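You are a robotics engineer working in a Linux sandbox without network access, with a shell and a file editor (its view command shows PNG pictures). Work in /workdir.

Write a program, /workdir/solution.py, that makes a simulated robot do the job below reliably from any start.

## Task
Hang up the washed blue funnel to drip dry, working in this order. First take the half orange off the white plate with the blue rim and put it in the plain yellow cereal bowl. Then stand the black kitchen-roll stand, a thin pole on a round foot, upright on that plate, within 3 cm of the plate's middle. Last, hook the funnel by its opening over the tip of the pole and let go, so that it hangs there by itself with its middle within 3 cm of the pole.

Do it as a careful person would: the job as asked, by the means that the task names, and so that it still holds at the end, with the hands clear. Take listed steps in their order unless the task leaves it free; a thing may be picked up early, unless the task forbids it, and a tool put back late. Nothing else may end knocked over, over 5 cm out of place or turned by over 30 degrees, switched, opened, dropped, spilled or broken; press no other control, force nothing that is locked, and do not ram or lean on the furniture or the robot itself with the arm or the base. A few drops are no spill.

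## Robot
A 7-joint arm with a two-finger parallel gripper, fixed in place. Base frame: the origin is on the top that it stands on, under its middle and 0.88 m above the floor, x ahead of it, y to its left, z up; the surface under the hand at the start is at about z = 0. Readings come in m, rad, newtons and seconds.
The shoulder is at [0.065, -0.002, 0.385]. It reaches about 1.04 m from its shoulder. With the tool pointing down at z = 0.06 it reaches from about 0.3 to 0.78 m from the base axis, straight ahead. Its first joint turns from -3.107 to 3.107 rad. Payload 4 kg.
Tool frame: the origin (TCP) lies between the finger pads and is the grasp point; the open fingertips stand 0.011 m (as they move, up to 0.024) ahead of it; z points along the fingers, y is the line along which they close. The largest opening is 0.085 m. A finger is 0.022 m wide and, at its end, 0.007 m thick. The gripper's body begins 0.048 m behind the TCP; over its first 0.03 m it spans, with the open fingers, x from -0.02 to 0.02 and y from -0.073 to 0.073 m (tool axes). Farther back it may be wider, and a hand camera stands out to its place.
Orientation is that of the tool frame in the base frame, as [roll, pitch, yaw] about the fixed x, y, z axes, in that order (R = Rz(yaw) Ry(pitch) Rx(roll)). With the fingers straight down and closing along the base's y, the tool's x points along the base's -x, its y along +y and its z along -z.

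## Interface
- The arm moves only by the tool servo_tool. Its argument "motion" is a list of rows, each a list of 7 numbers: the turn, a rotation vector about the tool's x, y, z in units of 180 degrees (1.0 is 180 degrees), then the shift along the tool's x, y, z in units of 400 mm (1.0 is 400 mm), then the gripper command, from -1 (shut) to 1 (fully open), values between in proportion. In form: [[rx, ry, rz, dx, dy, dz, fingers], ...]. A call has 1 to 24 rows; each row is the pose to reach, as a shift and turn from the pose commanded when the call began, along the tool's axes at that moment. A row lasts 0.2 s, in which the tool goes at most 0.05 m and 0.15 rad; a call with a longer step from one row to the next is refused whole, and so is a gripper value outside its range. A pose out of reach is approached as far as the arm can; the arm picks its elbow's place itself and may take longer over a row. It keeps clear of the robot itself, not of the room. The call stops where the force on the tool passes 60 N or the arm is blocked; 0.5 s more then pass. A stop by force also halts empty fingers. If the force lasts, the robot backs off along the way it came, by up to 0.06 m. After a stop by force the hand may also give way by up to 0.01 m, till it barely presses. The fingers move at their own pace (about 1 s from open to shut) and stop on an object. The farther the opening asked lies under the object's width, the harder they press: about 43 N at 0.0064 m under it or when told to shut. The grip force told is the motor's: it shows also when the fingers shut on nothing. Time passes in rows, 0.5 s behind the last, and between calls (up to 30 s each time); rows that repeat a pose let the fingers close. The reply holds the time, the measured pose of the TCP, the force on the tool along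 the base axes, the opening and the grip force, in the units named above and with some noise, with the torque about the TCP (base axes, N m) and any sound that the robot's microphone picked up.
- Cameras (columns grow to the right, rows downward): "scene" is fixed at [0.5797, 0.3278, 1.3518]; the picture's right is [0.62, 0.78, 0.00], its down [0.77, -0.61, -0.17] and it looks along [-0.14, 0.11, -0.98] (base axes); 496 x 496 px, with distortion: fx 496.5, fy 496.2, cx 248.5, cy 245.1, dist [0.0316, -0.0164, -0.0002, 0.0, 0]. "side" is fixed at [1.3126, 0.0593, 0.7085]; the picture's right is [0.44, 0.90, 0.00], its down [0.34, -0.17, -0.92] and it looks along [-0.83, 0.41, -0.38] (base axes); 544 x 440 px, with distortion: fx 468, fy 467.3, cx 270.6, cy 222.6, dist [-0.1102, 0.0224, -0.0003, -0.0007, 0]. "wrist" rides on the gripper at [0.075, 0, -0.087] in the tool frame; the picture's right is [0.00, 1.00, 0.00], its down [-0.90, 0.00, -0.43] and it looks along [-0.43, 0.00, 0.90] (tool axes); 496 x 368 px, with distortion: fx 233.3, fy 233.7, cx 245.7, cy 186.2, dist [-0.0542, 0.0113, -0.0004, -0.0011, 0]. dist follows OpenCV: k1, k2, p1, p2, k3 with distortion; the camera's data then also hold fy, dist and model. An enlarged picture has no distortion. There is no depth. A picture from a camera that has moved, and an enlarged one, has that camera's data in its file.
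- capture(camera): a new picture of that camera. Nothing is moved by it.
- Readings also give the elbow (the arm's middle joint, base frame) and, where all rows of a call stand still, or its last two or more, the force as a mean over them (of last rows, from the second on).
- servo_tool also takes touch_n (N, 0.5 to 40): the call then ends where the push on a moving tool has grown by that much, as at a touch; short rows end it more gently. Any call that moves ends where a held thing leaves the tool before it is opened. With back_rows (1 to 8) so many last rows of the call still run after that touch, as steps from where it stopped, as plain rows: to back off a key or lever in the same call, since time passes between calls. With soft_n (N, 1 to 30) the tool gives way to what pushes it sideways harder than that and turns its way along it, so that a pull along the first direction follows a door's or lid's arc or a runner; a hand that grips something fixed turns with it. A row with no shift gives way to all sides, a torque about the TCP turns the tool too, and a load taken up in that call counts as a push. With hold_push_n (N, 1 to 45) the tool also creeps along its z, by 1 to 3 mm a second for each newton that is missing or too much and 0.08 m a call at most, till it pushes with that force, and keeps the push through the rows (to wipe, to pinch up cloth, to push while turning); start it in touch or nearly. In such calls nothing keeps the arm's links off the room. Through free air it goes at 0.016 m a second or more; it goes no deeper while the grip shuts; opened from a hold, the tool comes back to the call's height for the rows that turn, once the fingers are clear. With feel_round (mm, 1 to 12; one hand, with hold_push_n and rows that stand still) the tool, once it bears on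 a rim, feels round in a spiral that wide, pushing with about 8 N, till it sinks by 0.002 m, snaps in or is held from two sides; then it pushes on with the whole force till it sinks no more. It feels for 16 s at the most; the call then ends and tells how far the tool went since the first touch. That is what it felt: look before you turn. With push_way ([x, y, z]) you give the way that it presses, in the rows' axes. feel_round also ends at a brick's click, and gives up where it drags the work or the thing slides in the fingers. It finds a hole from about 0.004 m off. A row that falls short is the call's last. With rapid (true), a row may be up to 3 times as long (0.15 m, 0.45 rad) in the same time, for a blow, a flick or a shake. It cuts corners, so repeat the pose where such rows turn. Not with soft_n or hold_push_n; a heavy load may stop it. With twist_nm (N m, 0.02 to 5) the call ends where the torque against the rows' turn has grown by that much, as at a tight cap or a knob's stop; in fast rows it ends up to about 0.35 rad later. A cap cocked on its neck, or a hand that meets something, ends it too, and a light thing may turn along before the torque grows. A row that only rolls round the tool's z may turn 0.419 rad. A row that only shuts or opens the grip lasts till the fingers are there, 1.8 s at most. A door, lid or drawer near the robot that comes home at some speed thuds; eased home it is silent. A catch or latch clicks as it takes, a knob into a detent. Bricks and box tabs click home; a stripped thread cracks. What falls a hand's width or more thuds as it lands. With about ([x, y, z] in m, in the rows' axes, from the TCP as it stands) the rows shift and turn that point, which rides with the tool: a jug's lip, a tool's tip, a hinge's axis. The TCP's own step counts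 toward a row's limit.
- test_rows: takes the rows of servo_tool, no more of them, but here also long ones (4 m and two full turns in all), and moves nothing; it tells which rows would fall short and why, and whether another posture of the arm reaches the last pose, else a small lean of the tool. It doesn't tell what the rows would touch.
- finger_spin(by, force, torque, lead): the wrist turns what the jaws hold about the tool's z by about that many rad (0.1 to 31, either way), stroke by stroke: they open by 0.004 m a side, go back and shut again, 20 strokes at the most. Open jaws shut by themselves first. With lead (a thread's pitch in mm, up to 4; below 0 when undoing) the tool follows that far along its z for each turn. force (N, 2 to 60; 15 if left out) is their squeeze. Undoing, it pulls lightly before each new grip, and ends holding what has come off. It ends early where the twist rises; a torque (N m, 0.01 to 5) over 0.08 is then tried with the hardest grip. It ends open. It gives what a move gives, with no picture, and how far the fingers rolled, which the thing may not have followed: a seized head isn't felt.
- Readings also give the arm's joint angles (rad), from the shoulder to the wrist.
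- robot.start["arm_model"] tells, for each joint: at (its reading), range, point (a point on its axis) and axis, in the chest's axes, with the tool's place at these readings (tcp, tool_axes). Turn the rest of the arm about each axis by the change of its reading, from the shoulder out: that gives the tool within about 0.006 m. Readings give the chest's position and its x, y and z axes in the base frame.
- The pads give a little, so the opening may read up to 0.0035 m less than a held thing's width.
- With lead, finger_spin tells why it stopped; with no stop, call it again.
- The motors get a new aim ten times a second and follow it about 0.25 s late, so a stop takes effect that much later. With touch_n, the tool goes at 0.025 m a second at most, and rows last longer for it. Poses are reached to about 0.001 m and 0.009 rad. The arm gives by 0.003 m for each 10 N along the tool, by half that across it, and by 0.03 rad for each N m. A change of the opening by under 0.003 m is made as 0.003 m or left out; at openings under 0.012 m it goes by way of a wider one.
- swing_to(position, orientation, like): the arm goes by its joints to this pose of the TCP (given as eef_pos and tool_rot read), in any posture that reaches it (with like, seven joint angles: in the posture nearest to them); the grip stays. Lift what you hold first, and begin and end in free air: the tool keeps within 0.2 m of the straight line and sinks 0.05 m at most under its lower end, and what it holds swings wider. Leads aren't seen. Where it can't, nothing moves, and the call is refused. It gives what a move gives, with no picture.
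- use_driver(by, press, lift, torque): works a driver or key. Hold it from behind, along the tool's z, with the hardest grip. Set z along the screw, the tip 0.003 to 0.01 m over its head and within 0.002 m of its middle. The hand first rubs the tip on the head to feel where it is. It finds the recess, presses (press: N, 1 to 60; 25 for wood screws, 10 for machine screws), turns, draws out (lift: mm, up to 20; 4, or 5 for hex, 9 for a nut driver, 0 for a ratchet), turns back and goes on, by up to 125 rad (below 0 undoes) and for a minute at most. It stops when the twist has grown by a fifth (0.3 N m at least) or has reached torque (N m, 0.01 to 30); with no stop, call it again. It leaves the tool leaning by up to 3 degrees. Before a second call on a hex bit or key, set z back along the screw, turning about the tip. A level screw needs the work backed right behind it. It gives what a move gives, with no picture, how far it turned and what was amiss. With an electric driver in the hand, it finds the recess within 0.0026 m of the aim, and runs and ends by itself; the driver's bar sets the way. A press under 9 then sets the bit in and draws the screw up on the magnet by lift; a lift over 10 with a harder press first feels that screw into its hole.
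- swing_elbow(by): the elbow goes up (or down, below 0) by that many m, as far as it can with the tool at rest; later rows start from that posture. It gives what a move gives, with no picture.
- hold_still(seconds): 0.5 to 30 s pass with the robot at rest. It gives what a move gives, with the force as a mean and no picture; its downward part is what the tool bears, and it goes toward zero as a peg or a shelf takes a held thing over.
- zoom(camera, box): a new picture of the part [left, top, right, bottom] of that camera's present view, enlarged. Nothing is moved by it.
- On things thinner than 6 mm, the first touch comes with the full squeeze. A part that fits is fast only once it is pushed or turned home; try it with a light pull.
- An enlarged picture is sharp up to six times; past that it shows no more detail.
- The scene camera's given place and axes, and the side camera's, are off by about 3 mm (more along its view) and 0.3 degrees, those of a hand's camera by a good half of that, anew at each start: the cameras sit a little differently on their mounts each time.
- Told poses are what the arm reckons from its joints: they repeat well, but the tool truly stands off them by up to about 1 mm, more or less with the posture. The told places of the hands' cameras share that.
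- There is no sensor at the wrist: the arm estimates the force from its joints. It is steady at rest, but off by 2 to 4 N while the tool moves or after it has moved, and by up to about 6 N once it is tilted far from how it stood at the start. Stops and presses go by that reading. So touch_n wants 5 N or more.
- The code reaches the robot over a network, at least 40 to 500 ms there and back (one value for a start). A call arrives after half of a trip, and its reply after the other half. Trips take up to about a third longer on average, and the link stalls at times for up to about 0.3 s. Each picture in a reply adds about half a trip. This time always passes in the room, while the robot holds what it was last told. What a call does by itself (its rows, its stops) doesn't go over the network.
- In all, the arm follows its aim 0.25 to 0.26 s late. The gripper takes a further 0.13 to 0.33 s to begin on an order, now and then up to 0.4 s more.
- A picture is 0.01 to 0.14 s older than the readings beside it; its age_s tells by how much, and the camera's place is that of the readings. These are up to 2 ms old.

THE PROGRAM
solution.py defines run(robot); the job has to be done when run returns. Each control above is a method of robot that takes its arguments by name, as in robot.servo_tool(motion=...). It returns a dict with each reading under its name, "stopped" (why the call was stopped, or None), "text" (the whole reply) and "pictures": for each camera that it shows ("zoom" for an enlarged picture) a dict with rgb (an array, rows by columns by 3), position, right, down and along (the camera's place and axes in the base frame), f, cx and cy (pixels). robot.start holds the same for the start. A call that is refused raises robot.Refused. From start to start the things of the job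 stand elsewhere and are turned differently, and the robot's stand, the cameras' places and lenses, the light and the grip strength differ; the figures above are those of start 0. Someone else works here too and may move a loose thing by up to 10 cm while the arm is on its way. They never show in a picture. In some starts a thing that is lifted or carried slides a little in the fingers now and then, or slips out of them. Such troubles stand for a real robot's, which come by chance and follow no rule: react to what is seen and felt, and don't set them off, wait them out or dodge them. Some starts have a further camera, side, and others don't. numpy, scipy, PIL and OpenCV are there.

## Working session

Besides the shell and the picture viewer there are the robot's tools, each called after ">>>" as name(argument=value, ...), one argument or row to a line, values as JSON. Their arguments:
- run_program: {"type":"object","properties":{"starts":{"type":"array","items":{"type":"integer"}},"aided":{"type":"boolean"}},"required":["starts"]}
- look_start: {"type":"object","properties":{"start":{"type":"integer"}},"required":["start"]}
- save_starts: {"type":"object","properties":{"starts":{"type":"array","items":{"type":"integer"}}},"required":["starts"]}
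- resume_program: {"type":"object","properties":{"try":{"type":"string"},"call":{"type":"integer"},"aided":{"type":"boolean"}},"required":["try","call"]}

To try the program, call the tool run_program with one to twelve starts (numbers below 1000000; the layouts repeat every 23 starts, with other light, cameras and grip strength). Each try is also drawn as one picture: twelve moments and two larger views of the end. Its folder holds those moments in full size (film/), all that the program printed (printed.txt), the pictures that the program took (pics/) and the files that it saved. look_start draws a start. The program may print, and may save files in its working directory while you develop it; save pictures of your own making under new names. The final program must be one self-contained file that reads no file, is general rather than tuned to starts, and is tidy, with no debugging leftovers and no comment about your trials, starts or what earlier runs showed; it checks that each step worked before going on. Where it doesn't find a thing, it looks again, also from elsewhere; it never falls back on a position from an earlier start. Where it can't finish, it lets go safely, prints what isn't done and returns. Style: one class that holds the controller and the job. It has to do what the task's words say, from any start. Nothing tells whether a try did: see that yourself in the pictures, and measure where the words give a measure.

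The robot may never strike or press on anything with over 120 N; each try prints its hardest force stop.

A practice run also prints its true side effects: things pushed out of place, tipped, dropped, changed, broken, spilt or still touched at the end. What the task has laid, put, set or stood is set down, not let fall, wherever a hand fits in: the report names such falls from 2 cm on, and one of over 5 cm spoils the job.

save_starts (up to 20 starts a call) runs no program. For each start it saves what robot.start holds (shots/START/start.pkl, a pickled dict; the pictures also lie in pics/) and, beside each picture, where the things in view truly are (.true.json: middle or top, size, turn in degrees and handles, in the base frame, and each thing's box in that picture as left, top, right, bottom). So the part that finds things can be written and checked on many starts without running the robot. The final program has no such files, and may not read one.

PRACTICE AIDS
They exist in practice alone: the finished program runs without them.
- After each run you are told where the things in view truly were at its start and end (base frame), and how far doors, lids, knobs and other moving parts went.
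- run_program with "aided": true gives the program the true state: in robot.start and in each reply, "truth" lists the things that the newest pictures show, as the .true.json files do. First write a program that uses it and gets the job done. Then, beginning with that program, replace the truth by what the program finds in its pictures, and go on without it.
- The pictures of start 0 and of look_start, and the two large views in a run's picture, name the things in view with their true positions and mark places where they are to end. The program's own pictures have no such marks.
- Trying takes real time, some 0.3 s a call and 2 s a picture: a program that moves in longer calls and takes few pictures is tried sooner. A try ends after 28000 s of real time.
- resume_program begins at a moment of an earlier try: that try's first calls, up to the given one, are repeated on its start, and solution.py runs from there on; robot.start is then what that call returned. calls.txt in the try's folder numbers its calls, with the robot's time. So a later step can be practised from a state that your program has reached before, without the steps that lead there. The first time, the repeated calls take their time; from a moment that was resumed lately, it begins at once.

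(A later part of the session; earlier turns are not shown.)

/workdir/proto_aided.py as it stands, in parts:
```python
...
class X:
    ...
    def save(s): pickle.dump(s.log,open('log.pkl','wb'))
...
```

View /workdir/runs/019_start111/film.png

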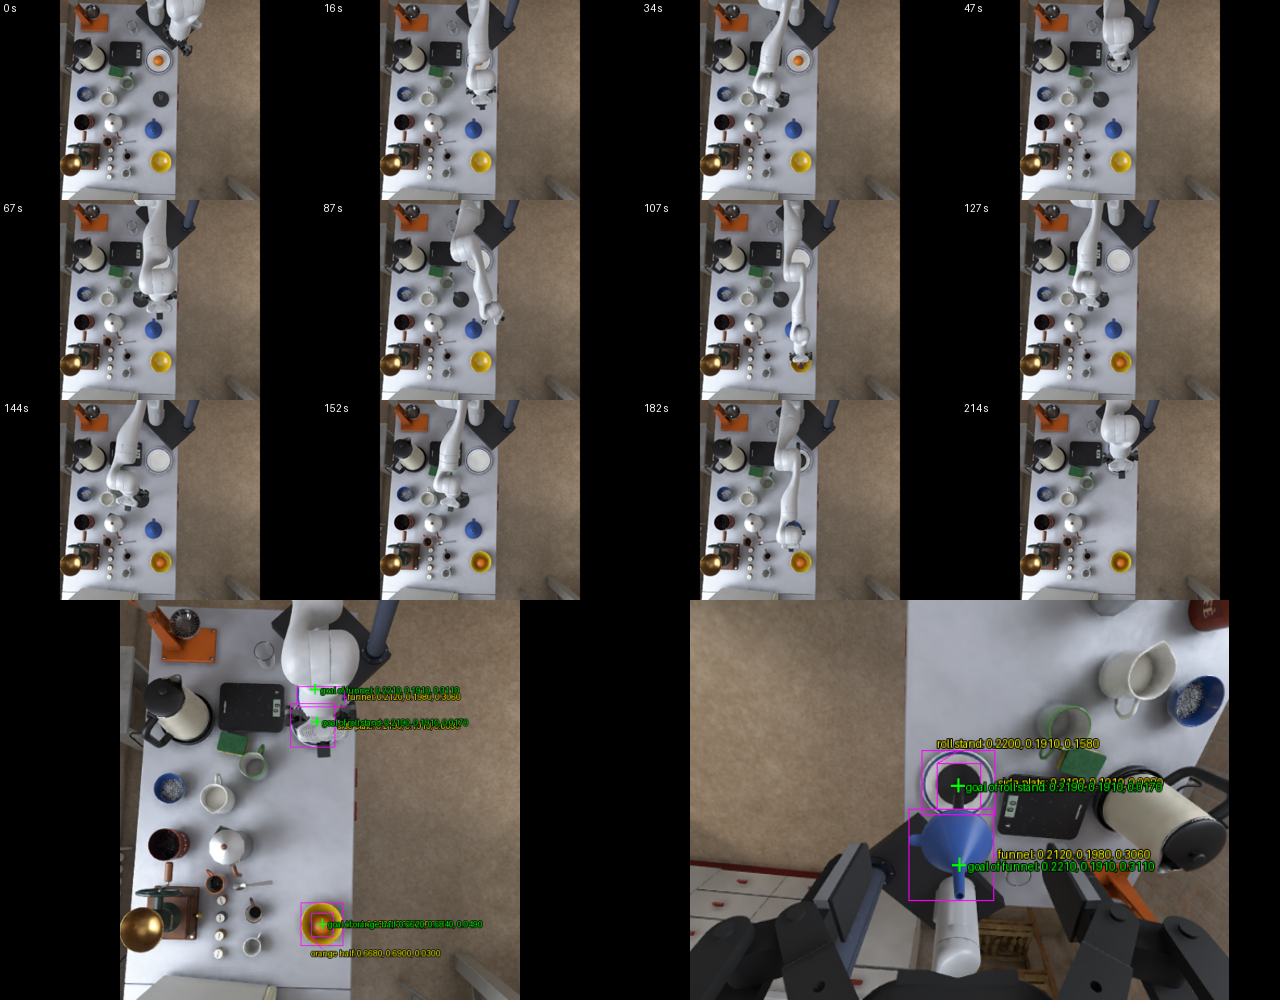

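View /workdir/runs/019_start107/film.png

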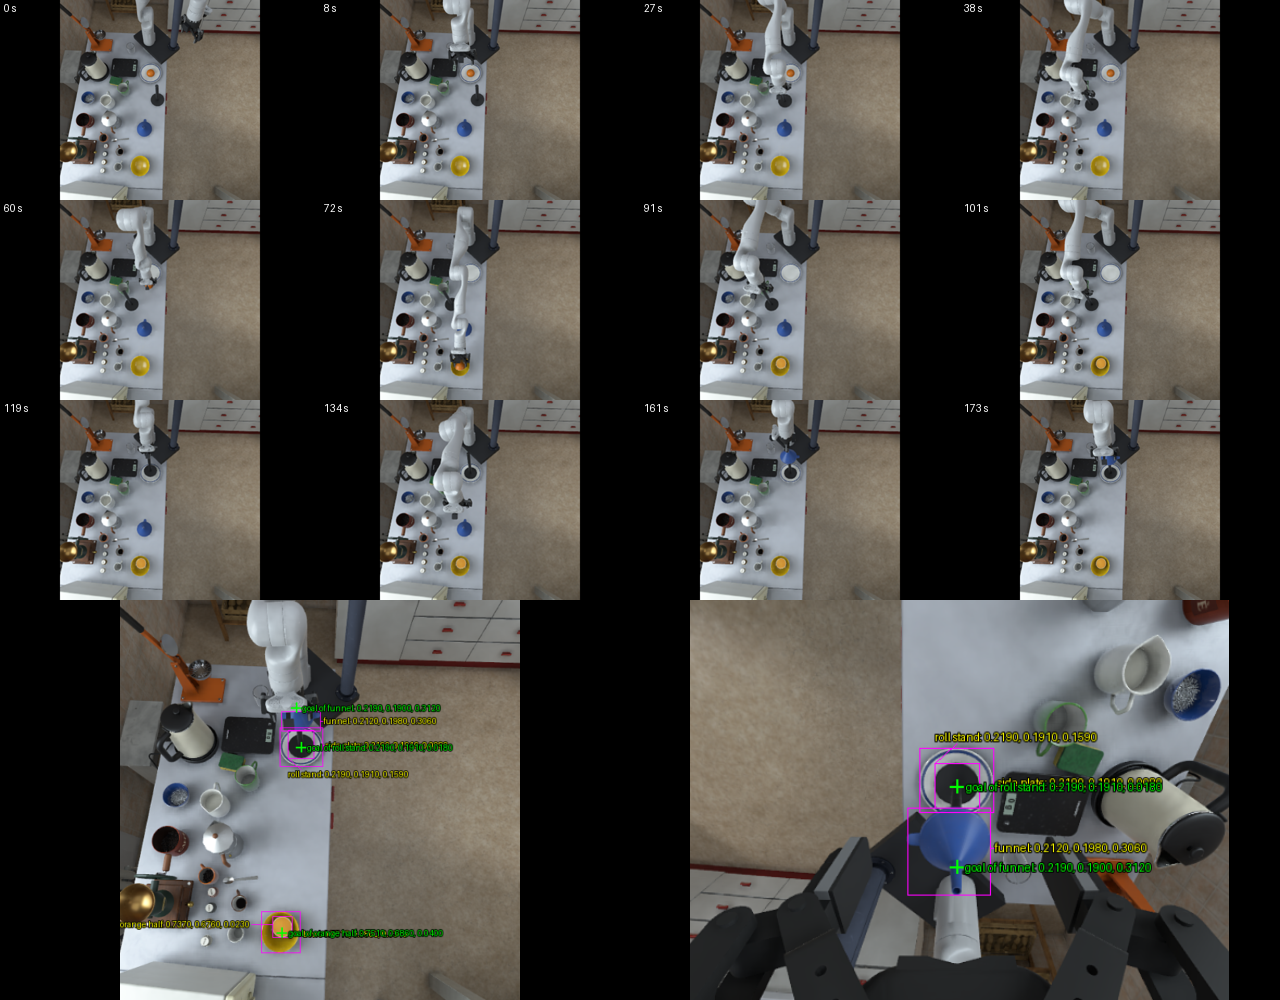

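```bash
cd /workdir; ls runs/019_start111 runs/019_start111/film; ls runs/019_start111/pics | tr '\n' ' '; sed -n 1,70p runs/019_start111/calls.txt | cut -c1-200
```

```text
runs/019_start111:
calls.txt
film
film.png
pics
printed.txt
solution.py

runs/019_start111/film:
00_0s.png
01_16s.png
02_34s.png
03_47s.png
04_67s.png
05_87s.png
06_107s.png
07_127s.png
08_144s.png
09_152s.png
10_182s.png
11_214s.png
000_scene.json 000_scene.png 000_side.json 000_side.png 000_wrist.json 000_wrist.png 004_scene.json 004_scene.png 005_wrist.json 005_wrist.png 007_wrist.json 007_wrist.png 011_wrist.json 011_wrist.png 014_wrist.json 014_wrist.png 016_wrist.json 016_wrist.png 018_wrist.json 018_wrist.png 021_wrist.json 021_wrist.png 023_wrist.json 023_wrist.png 028_wrist.json 028_wrist.png 033_wrist.json 033_wrist.png 037_wrist.json 037_wrist.png 039_wrist.json 039_wrist.png 041_wrist.json 041_wrist.png 044_wrist.json 044_wrist.png 046_wrist.json 046_wrist.png 054_wrist.json 054_wrist.png 059_wrist.json 059_wrist.png 063_wrist.json 063_wrist.png 066_wrist.json 066_wrist.png 070_wrist.json 070_wrist.png 073_wrist.json 073_wrist.png 075_wrist.json 075_wrist.png 078_wrist.json 078_wrist.png 081_wrist.json 081_wrist.png 089_wrist.json 089_wrist.png 094_wrist.json 094_wrist.png 097_wrist.json 097_wrist.png 100_wrist.json 100_wrist.png 101_scene.json 101_scene.png 103_wrist.json 103_wrist.png 105_wrist.json 105_wrist.png 110_wrist.json 110_wrist.png 113_wrist.json 113_wrist.png 116_wrist.json 116_wrist.png 119_wrist.json 119_wrist.png 122_wrist.json 122_wrist.png 123_scene.json 123_scene.png 125_wrist.json 125_wrist.png 127_wrist.json 127_wrist.png 129_wrist.json 129_wrist.png 131_wrist.json 131_wrist.png 133_wrist.json 133_wrist.png 136_wrist.json 136_wrist.png 138_wrist.json 138_wrist.png 140_wrist.json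 140_wrist.png 142_wrist.json 142_wrist.png 143_wrist.json 143_wrist.png 145_wrist.json 145_wrist.png 146_wrist.json 146_wrist.png 151_wrist.json 151_wrist.png 156_wrist.json 156_wrist.png 159_wrist.json 159_wrist.png 161_wrist.json 161_wrist.png 163_wrist.json 163_wrist.png 166_wrist.json 166_wrist.png 168_wrist.json 168_wrist.png 170_wrist.json 170_wrist.png 177_wrist.json 177_wrist.png 1 3.1 s servo_tool
2 9.9 s swing_to
3 10.1 s capture
4 10.3 s capture
5 14.4 s servo_tool
6 14.6 s capture
7 15.9 s servo_tool
8 19.5 s servo_tool
9 19.7 s capture
10 22.3 s servo_tool
11 22.4 s capture
12 24.0 s servo_tool
13 24.2 s capture
14 25.7 s servo_tool
15 25.9 s capture
16 27.5 s servo_tool
17 27.6 s capture
18 29.0 s servo_tool
19 29.2 s capture
20 31.5 s servo_tool
21 33.8 s servo_tool
22 35.6 s servo_tool
23 35.8 s capture
24 37.3 s servo_tool
25 39.8 s servo_tool
26 42.2 s servo_tool
27 42.4 s capture
28 43.6 s servo_tool
29 47.2 s servo_tool
30 47.4 s capture
31 49.9 s servo_tool
32 50.1 s capture
33 51.5 s servo_tool
34 51.6 s capture
35 53.6 s servo_tool
36 53.8 s capture
37 56.0 s servo_tool
38 56.1 s capture
39 58.2 s servo_tool
40 60.4 s servo_tool
41 62.3 s servo_tool
42 66.8 s servo_tool
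43 69.7 s swing_to
44 69.9 s capture
45 71.6 s servo_tool
46 73.3 s servo_tool
47 75.7 s servo_tool
48 75.9 s capture
49 77.1 s servo_tool
50 80.8 s servo_tool
51 80.9 s capture
52 82.5 s servo_tool
53 85.2 s servo_tool
54 85.4 s capture
55 86.6 s servo_tool
56 90.3 s servo_tool
57 90.4 s capture
58 92.6 s servo_tool
59 92.8 s capture
60 97.2 s servo_tool
61 97.3 s capture
62 100.1 s servo_tool
63 100.3 s capture
64 103.5 s servo_tool
65 104.8 s servo_tool
66 105.0 s capture
67 106.8 s servo_tool
68 107.8 s servo_tool
69 109.3 s servo_tool
70 111.0 s servo_tool
```

```bash
cd /workdir; python3 - <<'EOF'
from PIL import Image, ImageDraw
import glob
ds=sorted(glob.glob('runs/019_*'))
W=Image.new('RGB',(4*460,3*260))
for i,d in enumerate(ds):
    w=Image.open(sorted(glob.glob(d+'/pics/*wrist.png'))[-1]).crop((150,110,350,310)).resize((230,230))
    s=Image.open(sorted(glob.glob(d+'/film/*.png'))[-1]).resize((230,230))
    x,y=(i%4)*460,(i//4)*260
    W.paste(s,(x,y+20)); W.paste(w,(x+230,y+20)); ImageDraw.Draw(W).text((x+3,y+4),d[5:])
W.save('tmp/ends.png')
EOF
cmp solution.py runs/019_start111/solution.py && echo same
```

```text
same
```

View /workdir/tmp/ends.png

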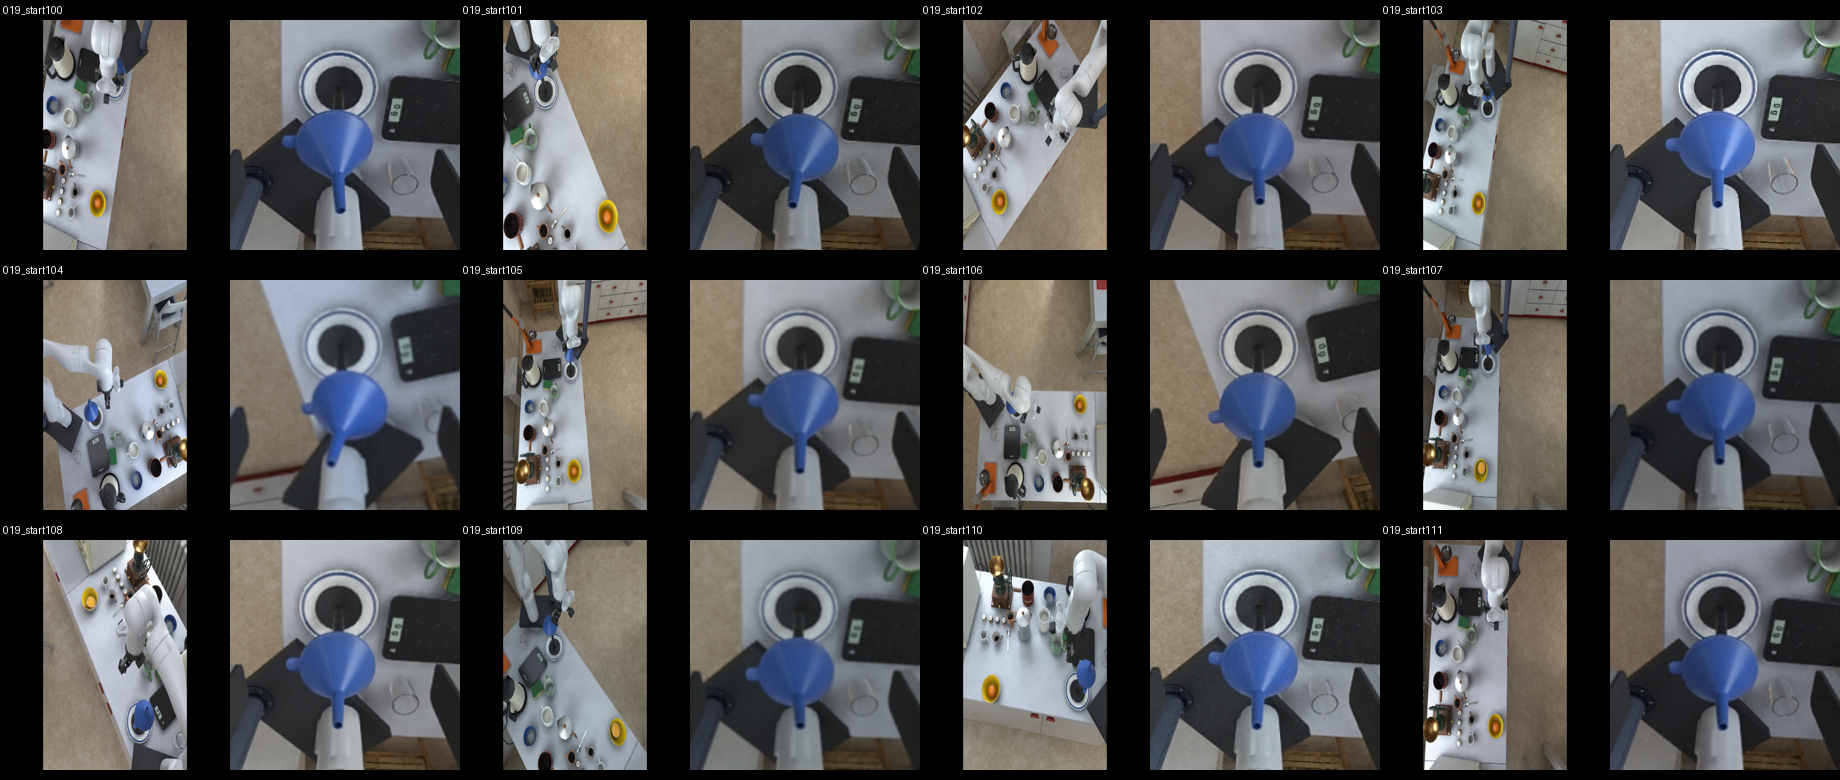

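>>> run_program(
  starts=[112,113,114,115,116,117,118,119,120,121,122],
  aided=false,
)

```text
start 112: the program ran to its end; ended at 180 s after 114 calls; force stops 0; side effects: none; picture: runs/020_start112/film.png
truly, at the start (base frame, m): orange half middle [0.219, 0.191, 0.025], turned -135.0 degrees; bowl middle [0.67, 0.634, 0.031], turned 152.0 degrees; roll stand middle [0.291, 0.383, 0.15], turned 129.0 degrees; side plate middle [0.219, 0.191, 0.008], turned -135.0 degrees; funnel middle [0.559, 0.502, 0.063], turned -135.0 degrees
truly, at the end (base frame, m): orange half middle [0.671, 0.634, 0.026], turned -146.0 degrees; bowl middle [0.67, 0.634, 0.031], turned 152.0 degrees; roll stand middle [0.22, 0.191, 0.158], turned 121.0 degrees; side plate middle [0.219, 0.191, 0.008], turned -135.0 degrees; funnel middle [0.211, 0.198, 0.304], turned 136.0 degrees
truly, parts that move: moka pot lid turns from 0 (shut) to 105 (open) degrees: -0 at the start, -0 to -0 on the way, -0 at the end; kitchen scale tare button slides from 0 (shut) to 2 (open) mm: -0 at the start, -0 to -0 on the way, -0 at the end; kettle lid turns from 0 (shut) to 82 (open) degrees: -0 at the start, -0 to -0 on the way, -0 at the end; microwave timer dial turns from 0 (shut) to 300 (open) degrees: -0 at the start, -0 to -0 on the way, -0 at the end; microwave power dial turns from 0 (shut) to 270 (open) degrees: 270 at the start, 270 to 270 on the way, 270 at the end
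Done.

start 113: the program ran to its end; ended at 184 s after 130 calls; force stops 0; side effects: none; picture: runs/020_start113/film.png
truly, at the start (base frame, m): orange half middle [0.219, 0.191, 0.025], turned -135.0 degrees; bowl middle [0.737, 0.668, 0.031], turned -13.0 degrees; roll stand middle [0.433, 0.366, 0.15], turned 156.0 degrees; side plate middle [0.219, 0.191, 0.008], turned -135.0 degrees; funnel middle [0.559, 0.502, 0.063], turned -135.0 degrees
truly, at the end (base frame, m): orange half middle [0.738, 0.669, 0.026], turned -153.0 degrees; bowl middle [0.737, 0.668, 0.031], turned -13.0 degrees; roll stand middle [0.219, 0.192, 0.159], turned 155.0 degrees; side plate middle [0.219, 0.191, 0.008], turned -135.0 degrees; funnel middle [0.211, 0.197, 0.306], turned 140.0 degrees
truly, parts that move: moka pot lid turns from 0 (shut) to 105 (open) degrees: -0 at the start, -0 to -0 on the way, -0 at the end; kettle lid turns from 0 (shut) to 82 (open) degrees: -0 at the start, -0 to -0 on the way, -0 at the end; coffee mill crank turns from 0 (shut) to 360 (open) degrees: 0 at the start, 0 to 0 on the way, 0 at the end; kitchen scale tare button slides from 0 (shut) to 2 (open) mm: -0 at the start, -0 to -0 on the way, -0 at the end; microwave power dial turns from 0 (shut) to 270 (open) degrees: 270 at the start, 270 to 270 on the way, 270 at the end; microwave timer dial turns from 0 (shut) to 300 (open) degrees: -0 at the start, -0 to -0 on the way, -0 at the end
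Setback: the stand has slid in the fingers.
Done.

start 114: the program ran to its end; ended at 211 s after 131 calls; force stops 0; side effects: none; picture: runs/020_start114/film.png
truly, at the start (base frame, m): orange half middle [0.219, 0.191, 0.025], turned -135.0 degrees; bowl middle [0.683, 0.738, 0.031], turned -147.0 degrees; roll stand middle [0.331, 0.321, 0.15], turned -128.0 degrees; side plate middle [0.219, 0.191, 0.008], turned -135.0 degrees; funnel middle [0.559, 0.502, 0.063], turned -135.0 degrees
truly, at the end (base frame, m): orange half middle [0.684, 0.739, 0.026], turned -132.0 degrees; bowl middle [0.683, 0.738, 0.031], turned -147.0 degrees; roll stand middle [0.219, 0.191, 0.158], turned -119.0 degrees; side plate middle [0.219, 0.191, 0.008], turned -135.0 degrees; funnel middle [0.213, 0.199, 0.306], turned 131.0 degrees
truly, parts that move: moka pot lid turns from 0 (shut) to 105 (open) degrees: -0 at the start, -0 to -0 on the way, -0 at the end; kitchen scale tare button slides from 0 (shut) to 2 (open) mm: -0 at the start, -0 to -0 on the way, -0 at the end; kettle lid turns from 0 (shut) to 82 (open) degrees: -0 at the start, -0 to -0 on the way, -0 at the end; microwave power dial turns from 0 (shut) to 270 (open) degrees: 270 at the start, 270 to 270 on the way, 270 at the end; microwave timer dial turns from 0 (shut) to 300 (open) degrees: -0 at the start, -0 to -0 on the way, -0 at the end
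Setback: the funnel has slipped out of the fingers.
Done.

start 115: the program ran to its end; ended at 146 s after 114 calls; force stops 0; side effects: none; picture: runs/020_start115/film.png
truly, at the start (base frame, m): orange half middle [0.219, 0.191, 0.025], turned -135.0 degrees; bowl middle [0.741, 0.704, 0.031], turned -26.0 degrees; roll stand middle [0.371, 0.416, 0.15], turned 2.0 degrees; side plate middle [0.219, 0.191, 0.008], turned -135.0 degrees; funnel middle [0.559, 0.502, 0.063], turned -135.0 degrees
truly, at the end (base frame, m): orange half middle [0.732, 0.695, 0.023], turned 49.0 degrees; bowl middle [0.741, 0.704, 0.031], turned -26.0 degrees; roll stand middle [0.22, 0.192, 0.159], turned -2.0 degrees; side plate middle [0.219, 0.191, 0.008], turned -135.0 degrees; funnel middle [0.211, 0.197, 0.306], turned 137.0 degrees
truly, parts that move: moka pot lid turns from 0 (shut) to 105 (open) degrees: -0 at the start, -0 to -0 on the way, -0 at the end; kettle lid turns from 0 (shut) to 82 (open) degrees: -0 at the start, -0 to -0 on the way, -0 at the end; coffee mill crank turns from 0 (shut) to 360 (open) degrees: 0 at the start, 0 to 0 on the way, 0 at the end; kitchen scale tare button slides from 0 (shut) to 2 (open) mm: -0 at the start, -0 to -0 on the way, -0 at the end; microwave power dial turns from 0 (shut) to 270 (open) degrees: 270 at the start, 270 to 270 on the way, 270 at the end; microwave timer dial turns from 0 (shut) to 300 (open) degrees: -0 at the start, -0 to -0 on the way, -0 at the end
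Done.

start 116: the program ran to its end; ended at 176 s after 110 calls; force stops 0; side effects: none; picture: runs/020_start116/film.png
truly, at the start (base frame, m): orange half middle [0.219, 0.191, 0.025], turned -135.0 degrees; bowl middle [0.648, 0.733, 0.031], turned 60.0 degrees; roll stand middle [0.356, 0.343, 0.15], turned -114.0 degrees; side plate middle [0.219, 0.191, 0.008], turned -135.0 degrees; funnel middle [0.559, 0.502, 0.063], turned -135.0 degrees
truly, at the end (base frame, m): orange half middle [0.649, 0.734, 0.026], turned -145.0 degrees; bowl middle [0.648, 0.734, 0.031], turned 60.0 degrees; roll stand middle [0.219, 0.191, 0.159], turned -113.0 degrees; side plate middle [0.219, 0.191, 0.008], turned -135.0 degrees; funnel middle [0.212, 0.198, 0.306], turned 137.0 degrees
truly, parts that move: moka pot lid turns from 0 (shut) to 105 (open) degrees: -0 at the start, -0 to -0 on the way, -0 at the end; kitchen scale tare button slides from 0 (shut) to 2 (open) mm: -0 at the start, -0 to -0 on the way, -0 at the end; kettle lid turns from 0 (shut) to 82 (open) degrees: -0 at the start, -0 to -0 on the way, -0 at the end; microwave timer dial turns from 0 (shut) to 300 (open) degrees: -0 at the start, -0 to -0 on the way, -0 at the end
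Done.

start 117: the program ran to its end; ended at 153 s after 111 calls; force stops 0; side effects: none; picture: runs/020_start117/film.png
truly, at the start (base frame, m): orange half middle [0.29, -0.02, 0.025], turned -180.0 degrees; bowl middle [1.034, -0.021, 0.031], turned 179.0 degrees; roll stand middle [0.508, 0.056, 0.15], turned 29.0 degrees; side plate middle [0.29, -0.02, 0.008], turned -180.0 degrees; funnel middle [0.75, -0.04, 0.063], turned -180.0 degrees
truly, at the end (base frame, m): orange half middle [1.02, -0.021, 0.023], turned -10.0 degrees; bowl middle [1.034, -0.021, 0.031], turned 179.0 degrees; roll stand middle [0.29, -0.02, 0.159], turned 18.0 degrees; side plate middle [0.29, -0.02, 0.008], turned -180.0 degrees; funnel middle [0.29, -0.009, 0.304], turned 90.0 degrees
truly, parts that move: moka pot lid turns from 0 (shut) to 105 (open) degrees: -0 at the start, -0 to -0 on the way, -0 at the end; kettle lid turns from 0 (shut) to 82 (open) degrees: -0 at the start, -0 to -0 on the way, -0 at the end; kitchen scale tare button slides from 0 (shut) to 2 (open) mm: -0 at the start, -0 to -0 on the way, -0 at the end; microwave power dial turns from 0 (shut) to 270 (open) degrees: 270 at the start, 270 to 270 on the way, 270 at the end; microwave timer dial turns from 0 (shut) to 300 (open) degrees: -0 at the start, -0 to -0 on the way, -0 at the end
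Done.

start 118: the program ran to its end; ended at 159 s after 105 calls; force stops 0; side effects: none; picture: runs/020_start118/film.png
truly, at the start (base frame, m): orange half middle [0.219, 0.191, 0.025], turned -135.0 degrees; bowl middle [0.634, 0.708, 0.031], turned -1.0 degrees; roll stand middle [0.378, 0.29, 0.15], turned 65.0 degrees; side plate middle [0.219, 0.191, 0.008], turned -135.0 degrees; funnel middle [0.559, 0.502, 0.063], turned -135.0 degrees; kettle lid middle [0.537, -0.116, 0.215], turned to -0.0 degrees (shut 0.0, open 82.0); citrus press lever middle [0.41, -0.367, 0.305], turned to 112.0 degrees (shut 0.0, open 112.0)
truly, at the end (base frame, m): orange half middle [0.635, 0.709, 0.026], turned -143.0 degrees; bowl middle [0.634, 0.708, 0.031], turned -1.0 degrees; roll stand middle [0.219, 0.191, 0.159], turned 72.0 degrees; side plate middle [0.219, 0.191, 0.008], turned -135.0 degrees; funnel middle [0.212, 0.198, 0.307], turned 135.0 degrees
truly, parts that move: kettle lid turns from 0 (shut) to 82 (open) degrees: -0 at the start, -0 to -0 on the way, -0 at the end; citrus press lever turns from 0 (shut) to 112 (open) degrees: 112 at the start, 112 to 112 on the way, 112 at the end; moka pot lid turns from 0 (shut) to 105 (open) degrees: -0 at the start, -0 to -0 on the way, -0 at the end; kitchen scale tare button slides from 0 (shut) to 2 (open) mm: -0 at the start, -0 to -0 on the way, -0 at the end; microwave timer dial turns from 0 (shut) to 300 (open) degrees: -0 at the start, -0 to -0 on the way, -0 at the end; microwave power dial turns from 0 (shut) to 270 (open) degrees: 270 at the start, 270 to 270 on the way, 270 at the end
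Done.

start 119: the program ran to its end; ended at 189 s after 124 calls; force stops 0; side effects: none; picture: runs/020_start119/film.png
truly, at the start (base frame, m): orange half middle [0.219, 0.191, 0.025], turned -135.0 degrees; bowl middle [0.687, 0.733, 0.031], turned 0.0 degrees; roll stand middle [0.445, 0.364, 0.15], turned 52.0 degrees; side plate middle [0.219, 0.191, 0.008], turned -135.0 degrees; funnel middle [0.559, 0.502, 0.063], turned -135.0 degrees; kettle lid middle [0.537, -0.116, 0.215], turned to -0.0 degrees (shut 0.0, open 82.0); citrus press lever middle [0.41, -0.367, 0.305], turned to 112.0 degrees (shut 0.0, open 112.0)
truly, at the end (base frame, m): orange half middle [0.688, 0.733, 0.026], turned -140.0 degrees; bowl middle [0.687, 0.733, 0.031], turned 0.0 degrees; roll stand middle [0.219, 0.191, 0.159], turned 62.0 degrees; side plate middle [0.219, 0.191, 0.008], turned -135.0 degrees; funnel middle [0.212, 0.199, 0.304], turned 132.0 degrees
truly, parts that move: kettle lid turns from 0 (shut) to 82 (open) degrees: -0 at the start, -0 to -0 on the way, -0 at the end; citrus press lever turns from 0 (shut) to 112 (open) degrees: 112 at the start, 112 to 112 on the way, 112 at the end; moka pot lid turns from 0 (shut) to 105 (open) degrees: -0 at the start, -0 to -0 on the way, -0 at the end; kitchen scale tare button slides from 0 (shut) to 2 (open) mm: -0 at the start, -0 to -0 on the way, -0 at the end; microwave power dial turns from 0 (shut) to 270 (open) degrees: 270 at the start, 270 to 270 on the way, 270 at the end; microwave timer dial turns from 0 (shut) to 300 (open) degrees: -0 at the start, -0 to -0 on the way, -0 at the end
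Setback: the orange has slipped out of the fingers.
Done.

start 120: the program ran to its end; ended at 276 s after 189 calls; force stops 0; side effects: none; picture: runs/020_start120/film.png
truly, at the start (base frame, m): orange half middle [0.219, 0.191, 0.025], turned -135.0 degrees; bowl middle [0.744, 0.683, 0.031], turned 177.0 degrees; roll stand middle [0.384, 0.441, 0.15], turned 134.0 degrees; side plate middle [0.219, 0.191, 0.008], turned -135.0 degrees; funnel middle [0.559, 0.502, 0.063], turned -135.0 degrees
truly, at the end (base frame, m): orange half middle [0.744, 0.684, 0.026], turned -153.0 degrees; bowl middle [0.744, 0.683, 0.031], turned 177.0 degrees; roll stand middle [0.219, 0.191, 0.159], turned 129.0 degrees; side plate middle [0.219, 0.191, 0.008], turned -135.0 degrees; funnel middle [0.212, 0.198, 0.306], turned 134.0 degrees
truly, parts that move: moka pot lid turns from 0 (shut) to 105 (open) degrees: -0 at the start, -0 to -0 on the way, -0 at the end; kettle lid turns from 0 (shut) to 82 (open) degrees: -0 at the start, -0 to -0 on the way, -0 at the end; coffee mill crank turns from 0 (shut) to 360 (open) degrees: 0 at the start, 0 to 0 on the way, 0 at the end; kitchen scale tare button slides from 0 (shut) to 2 (open) mm: -0 at the start, -0 to -0 on the way, -0 at the end; microwave power dial turns from 0 (shut) to 270 (open) degrees: 270 at the start, 270 to 270 on the way, 270 at the end; microwave timer dial turns from 0 (shut) to 300 (open) degrees: -0 at the start, -0 to -0 on the way, -0 at the end
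Setback: the orange has slid in the fingers.
Setback: the orange has slid in the fingers.
Setback: the stand has slid in the fingers.
Setback: the funnel has slipped out of the fingers.
Done.

start 121: the program ran to its end; ended at 140 s after 114 calls; force stops 0; side effects: none; picture: runs/020_start121/film.png
truly, at the start (base frame, m): orange half middle [0.219, 0.191, 0.025], turned -135.0 degrees; bowl middle [0.742, 0.648, 0.031], turned 138.0 degrees; roll stand middle [0.352, 0.308, 0.15], turned -60.0 degrees; side plate middle [0.219, 0.191, 0.008], turned -135.0 degrees; funnel middle [0.559, 0.502, 0.063], turned -135.0 degrees
truly, at the end (base frame, m): orange half middle [0.743, 0.648, 0.026], turned -150.0 degrees; bowl middle [0.742, 0.648, 0.031], turned 138.0 degrees; roll stand middle [0.219, 0.191, 0.158], turned -57.0 degrees; side plate middle [0.219, 0.191, 0.008], turned -135.0 degrees; funnel middle [0.212, 0.198, 0.305], turned 136.0 degrees
truly, parts that move: moka pot lid turns from 0 (shut) to 105 (open) degrees: -0 at the start, -0 to -0 on the way, -0 at the end; kitchen scale tare button slides from 0 (shut) to 2 (open) mm: -0 at the start, -0 to -0 on the way, -0 at the end; kettle lid turns from 0 (shut) to 82 (open) degrees: -0 at the start, -0 to -0 on the way, -0 at the end; coffee mill crank turns from 0 (shut) to 360 (open) degrees: 0 at the start, 0 to 0 on the way, 0 at the end; microwave timer dial turns from 0 (shut) to 300 (open) degrees: -0 at the start, -0 to -0 on the way, -0 at the end; microwave power dial turns from 0 (shut) to 270 (open) degrees: 270 at the start, 270 to 270 on the way, 270 at the end
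Done.

start 122: the program ran to its end; ended at 182 s after 133 calls; force stops 0; side effects: none; picture: runs/020_start122/film.png
truly, at the start (base frame, m): orange half middle [0.219, 0.191, 0.025], turned -135.0 degrees; bowl middle [0.705, 0.728, 0.031], turned 111.0 degrees; roll stand middle [0.383, 0.377, 0.15], turned -73.0 degrees; side plate middle [0.219, 0.191, 0.008], turned -135.0 degrees; funnel middle [0.559, 0.502, 0.063], turned -135.0 degrees
truly, at the end (base frame, m): orange half middle [0.705, 0.728, 0.026], turned -140.0 degrees; bowl middle [0.705, 0.728, 0.031], turned 111.0 degrees; roll stand middle [0.22, 0.191, 0.159], turned -74.0 degrees; side plate middle [0.219, 0.191, 0.008], turned -135.0 degrees; funnel middle [0.213, 0.199, 0.306], turned 128.0 degrees
truly, parts that move: moka pot lid turns from 0 (shut) to 105 (open) degrees: -0 at the start, -0 to -0 on the way, -0 at the end; kitchen scale tare button slides from 0 (shut) to 2 (open) mm: -0 at the start, -0 to -0 on the way, -0 at the end; kettle lid turns from 0 (shut) to 82 (open) degrees: -0 at the start, -0 to -0 on the way, -0 at the end; microwave power dial turns from 0 (shut) to 270 (open) degrees: 270 at the start, 270 to 270 on the way, 270 at the end; microwave timer dial turns from 0 (shut) to 300 (open) degrees: -0 at the start, -0 to -0 on the way, -0 at the end
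Setback: the funnel has slid in the fingers.
Done.
```

```bash
cd /workdir; python3 - <<'EOF'
from PIL import Image, ImageDraw
import glob
ds=sorted(glob.glob('runs/020_*'))
W=Image.new('RGB',(4*460,3*260))
for i,d in enumerate(ds):
    w=Image.open(sorted(glob.glob(d+'/pics/*wrist.png'))[-1]).crop((150,110,350,310)).resize((230,230))
    s=Image.open(sorted(glob.glob(d+'/film/*.png'))[-1]).resize((230,230))
    x,y=(i%4)*460,(i//4)*260
    W.paste(s,(x,y+20)); W.paste(w,(x+230,y+20)); ImageDraw.Draw(W).text((x+3,y+4),d[5:])
W.save('tmp/ends2.png')
EOF
for d in runs/019_* runs/020_*; do cmp -s solution.py $d/solution.py || echo differs $d; done; grep -H Setback runs/019_*/printed.txt runs/020_*/printed.txt; grep -c -E 'truth|pickle|open\(' solution.py
```

```text
runs/019_start101/printed.txt:Setback: the stand has slid in the fingers.
runs/019_start110/printed.txt:Setback: the stand has slid in the fingers.
runs/019_start111/printed.txt:Setback: the orange has slipped out of the fingers.
runs/019_start111/printed.txt:Setback: the stand has slid in the fingers.
runs/020_start113/printed.txt:Setback: the stand has slid in the fingers.
runs/020_start114/printed.txt:Setback: the funnel has slipped out of the fingers.
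runs/020_start119/printed.txt:Setback: the orange has slipped out of the fingers.
runs/020_start120/printed.txt:Setback: the orange has slid in the fingers.
runs/020_start120/printed.txt:Setback: the orange has slid in the fingers.
runs/020_start120/printed.txt:Setback: the stand has slid in the fingers.
runs/020_start120/printed.txt:Setback: the funnel has slipped out of the fingers.
runs/020_start122/printed.txt:Setback: the funnel has slid in the fingers.
0
```

View /workdir/tmp/ends2.png

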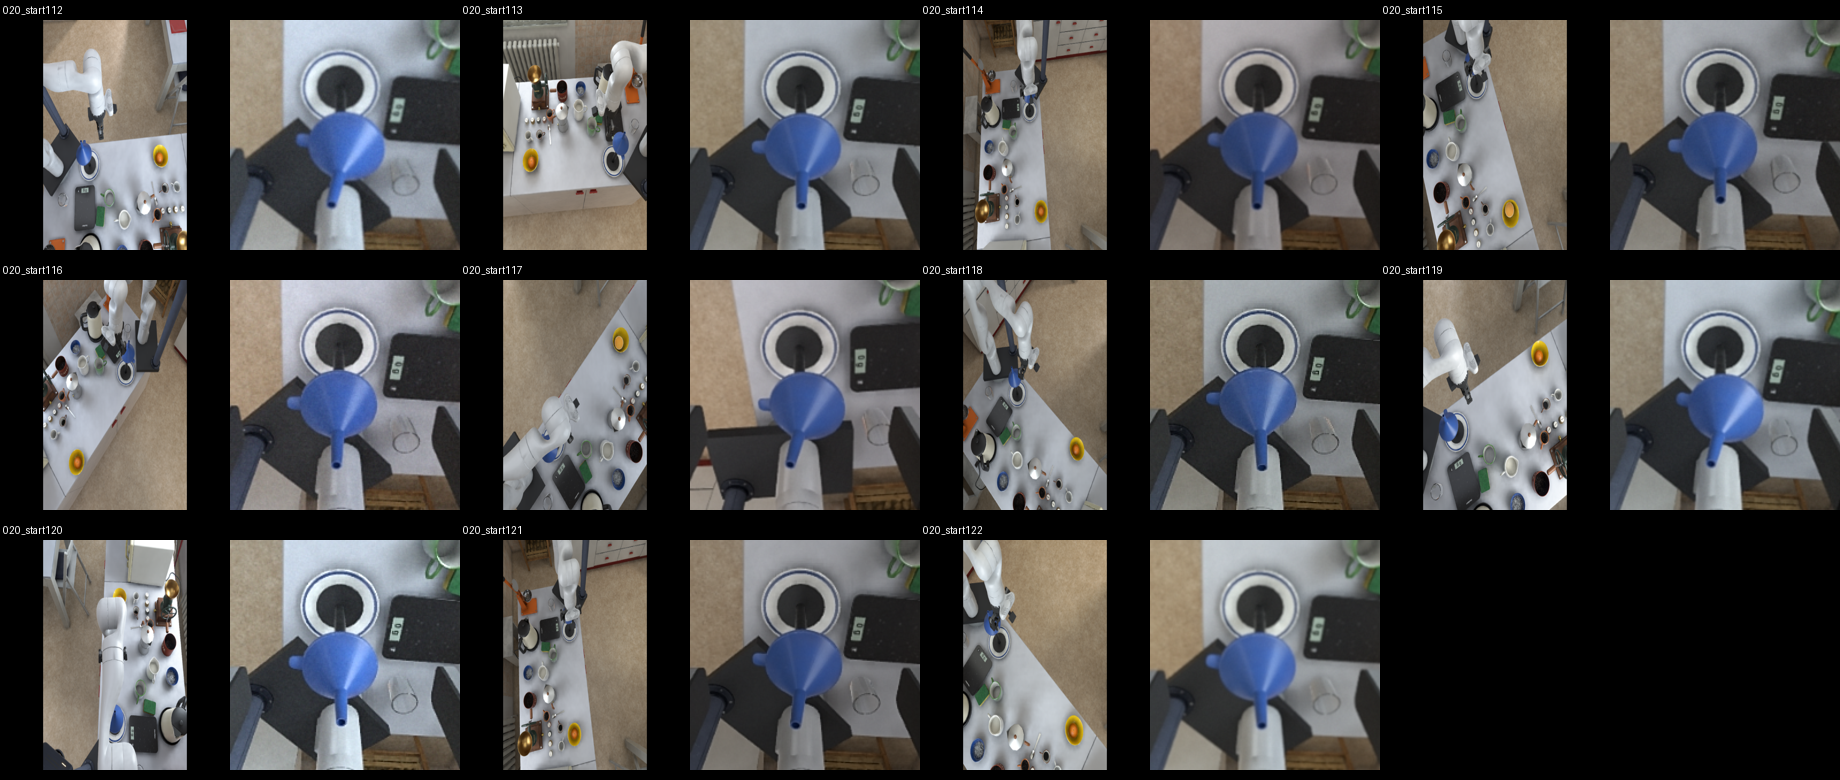

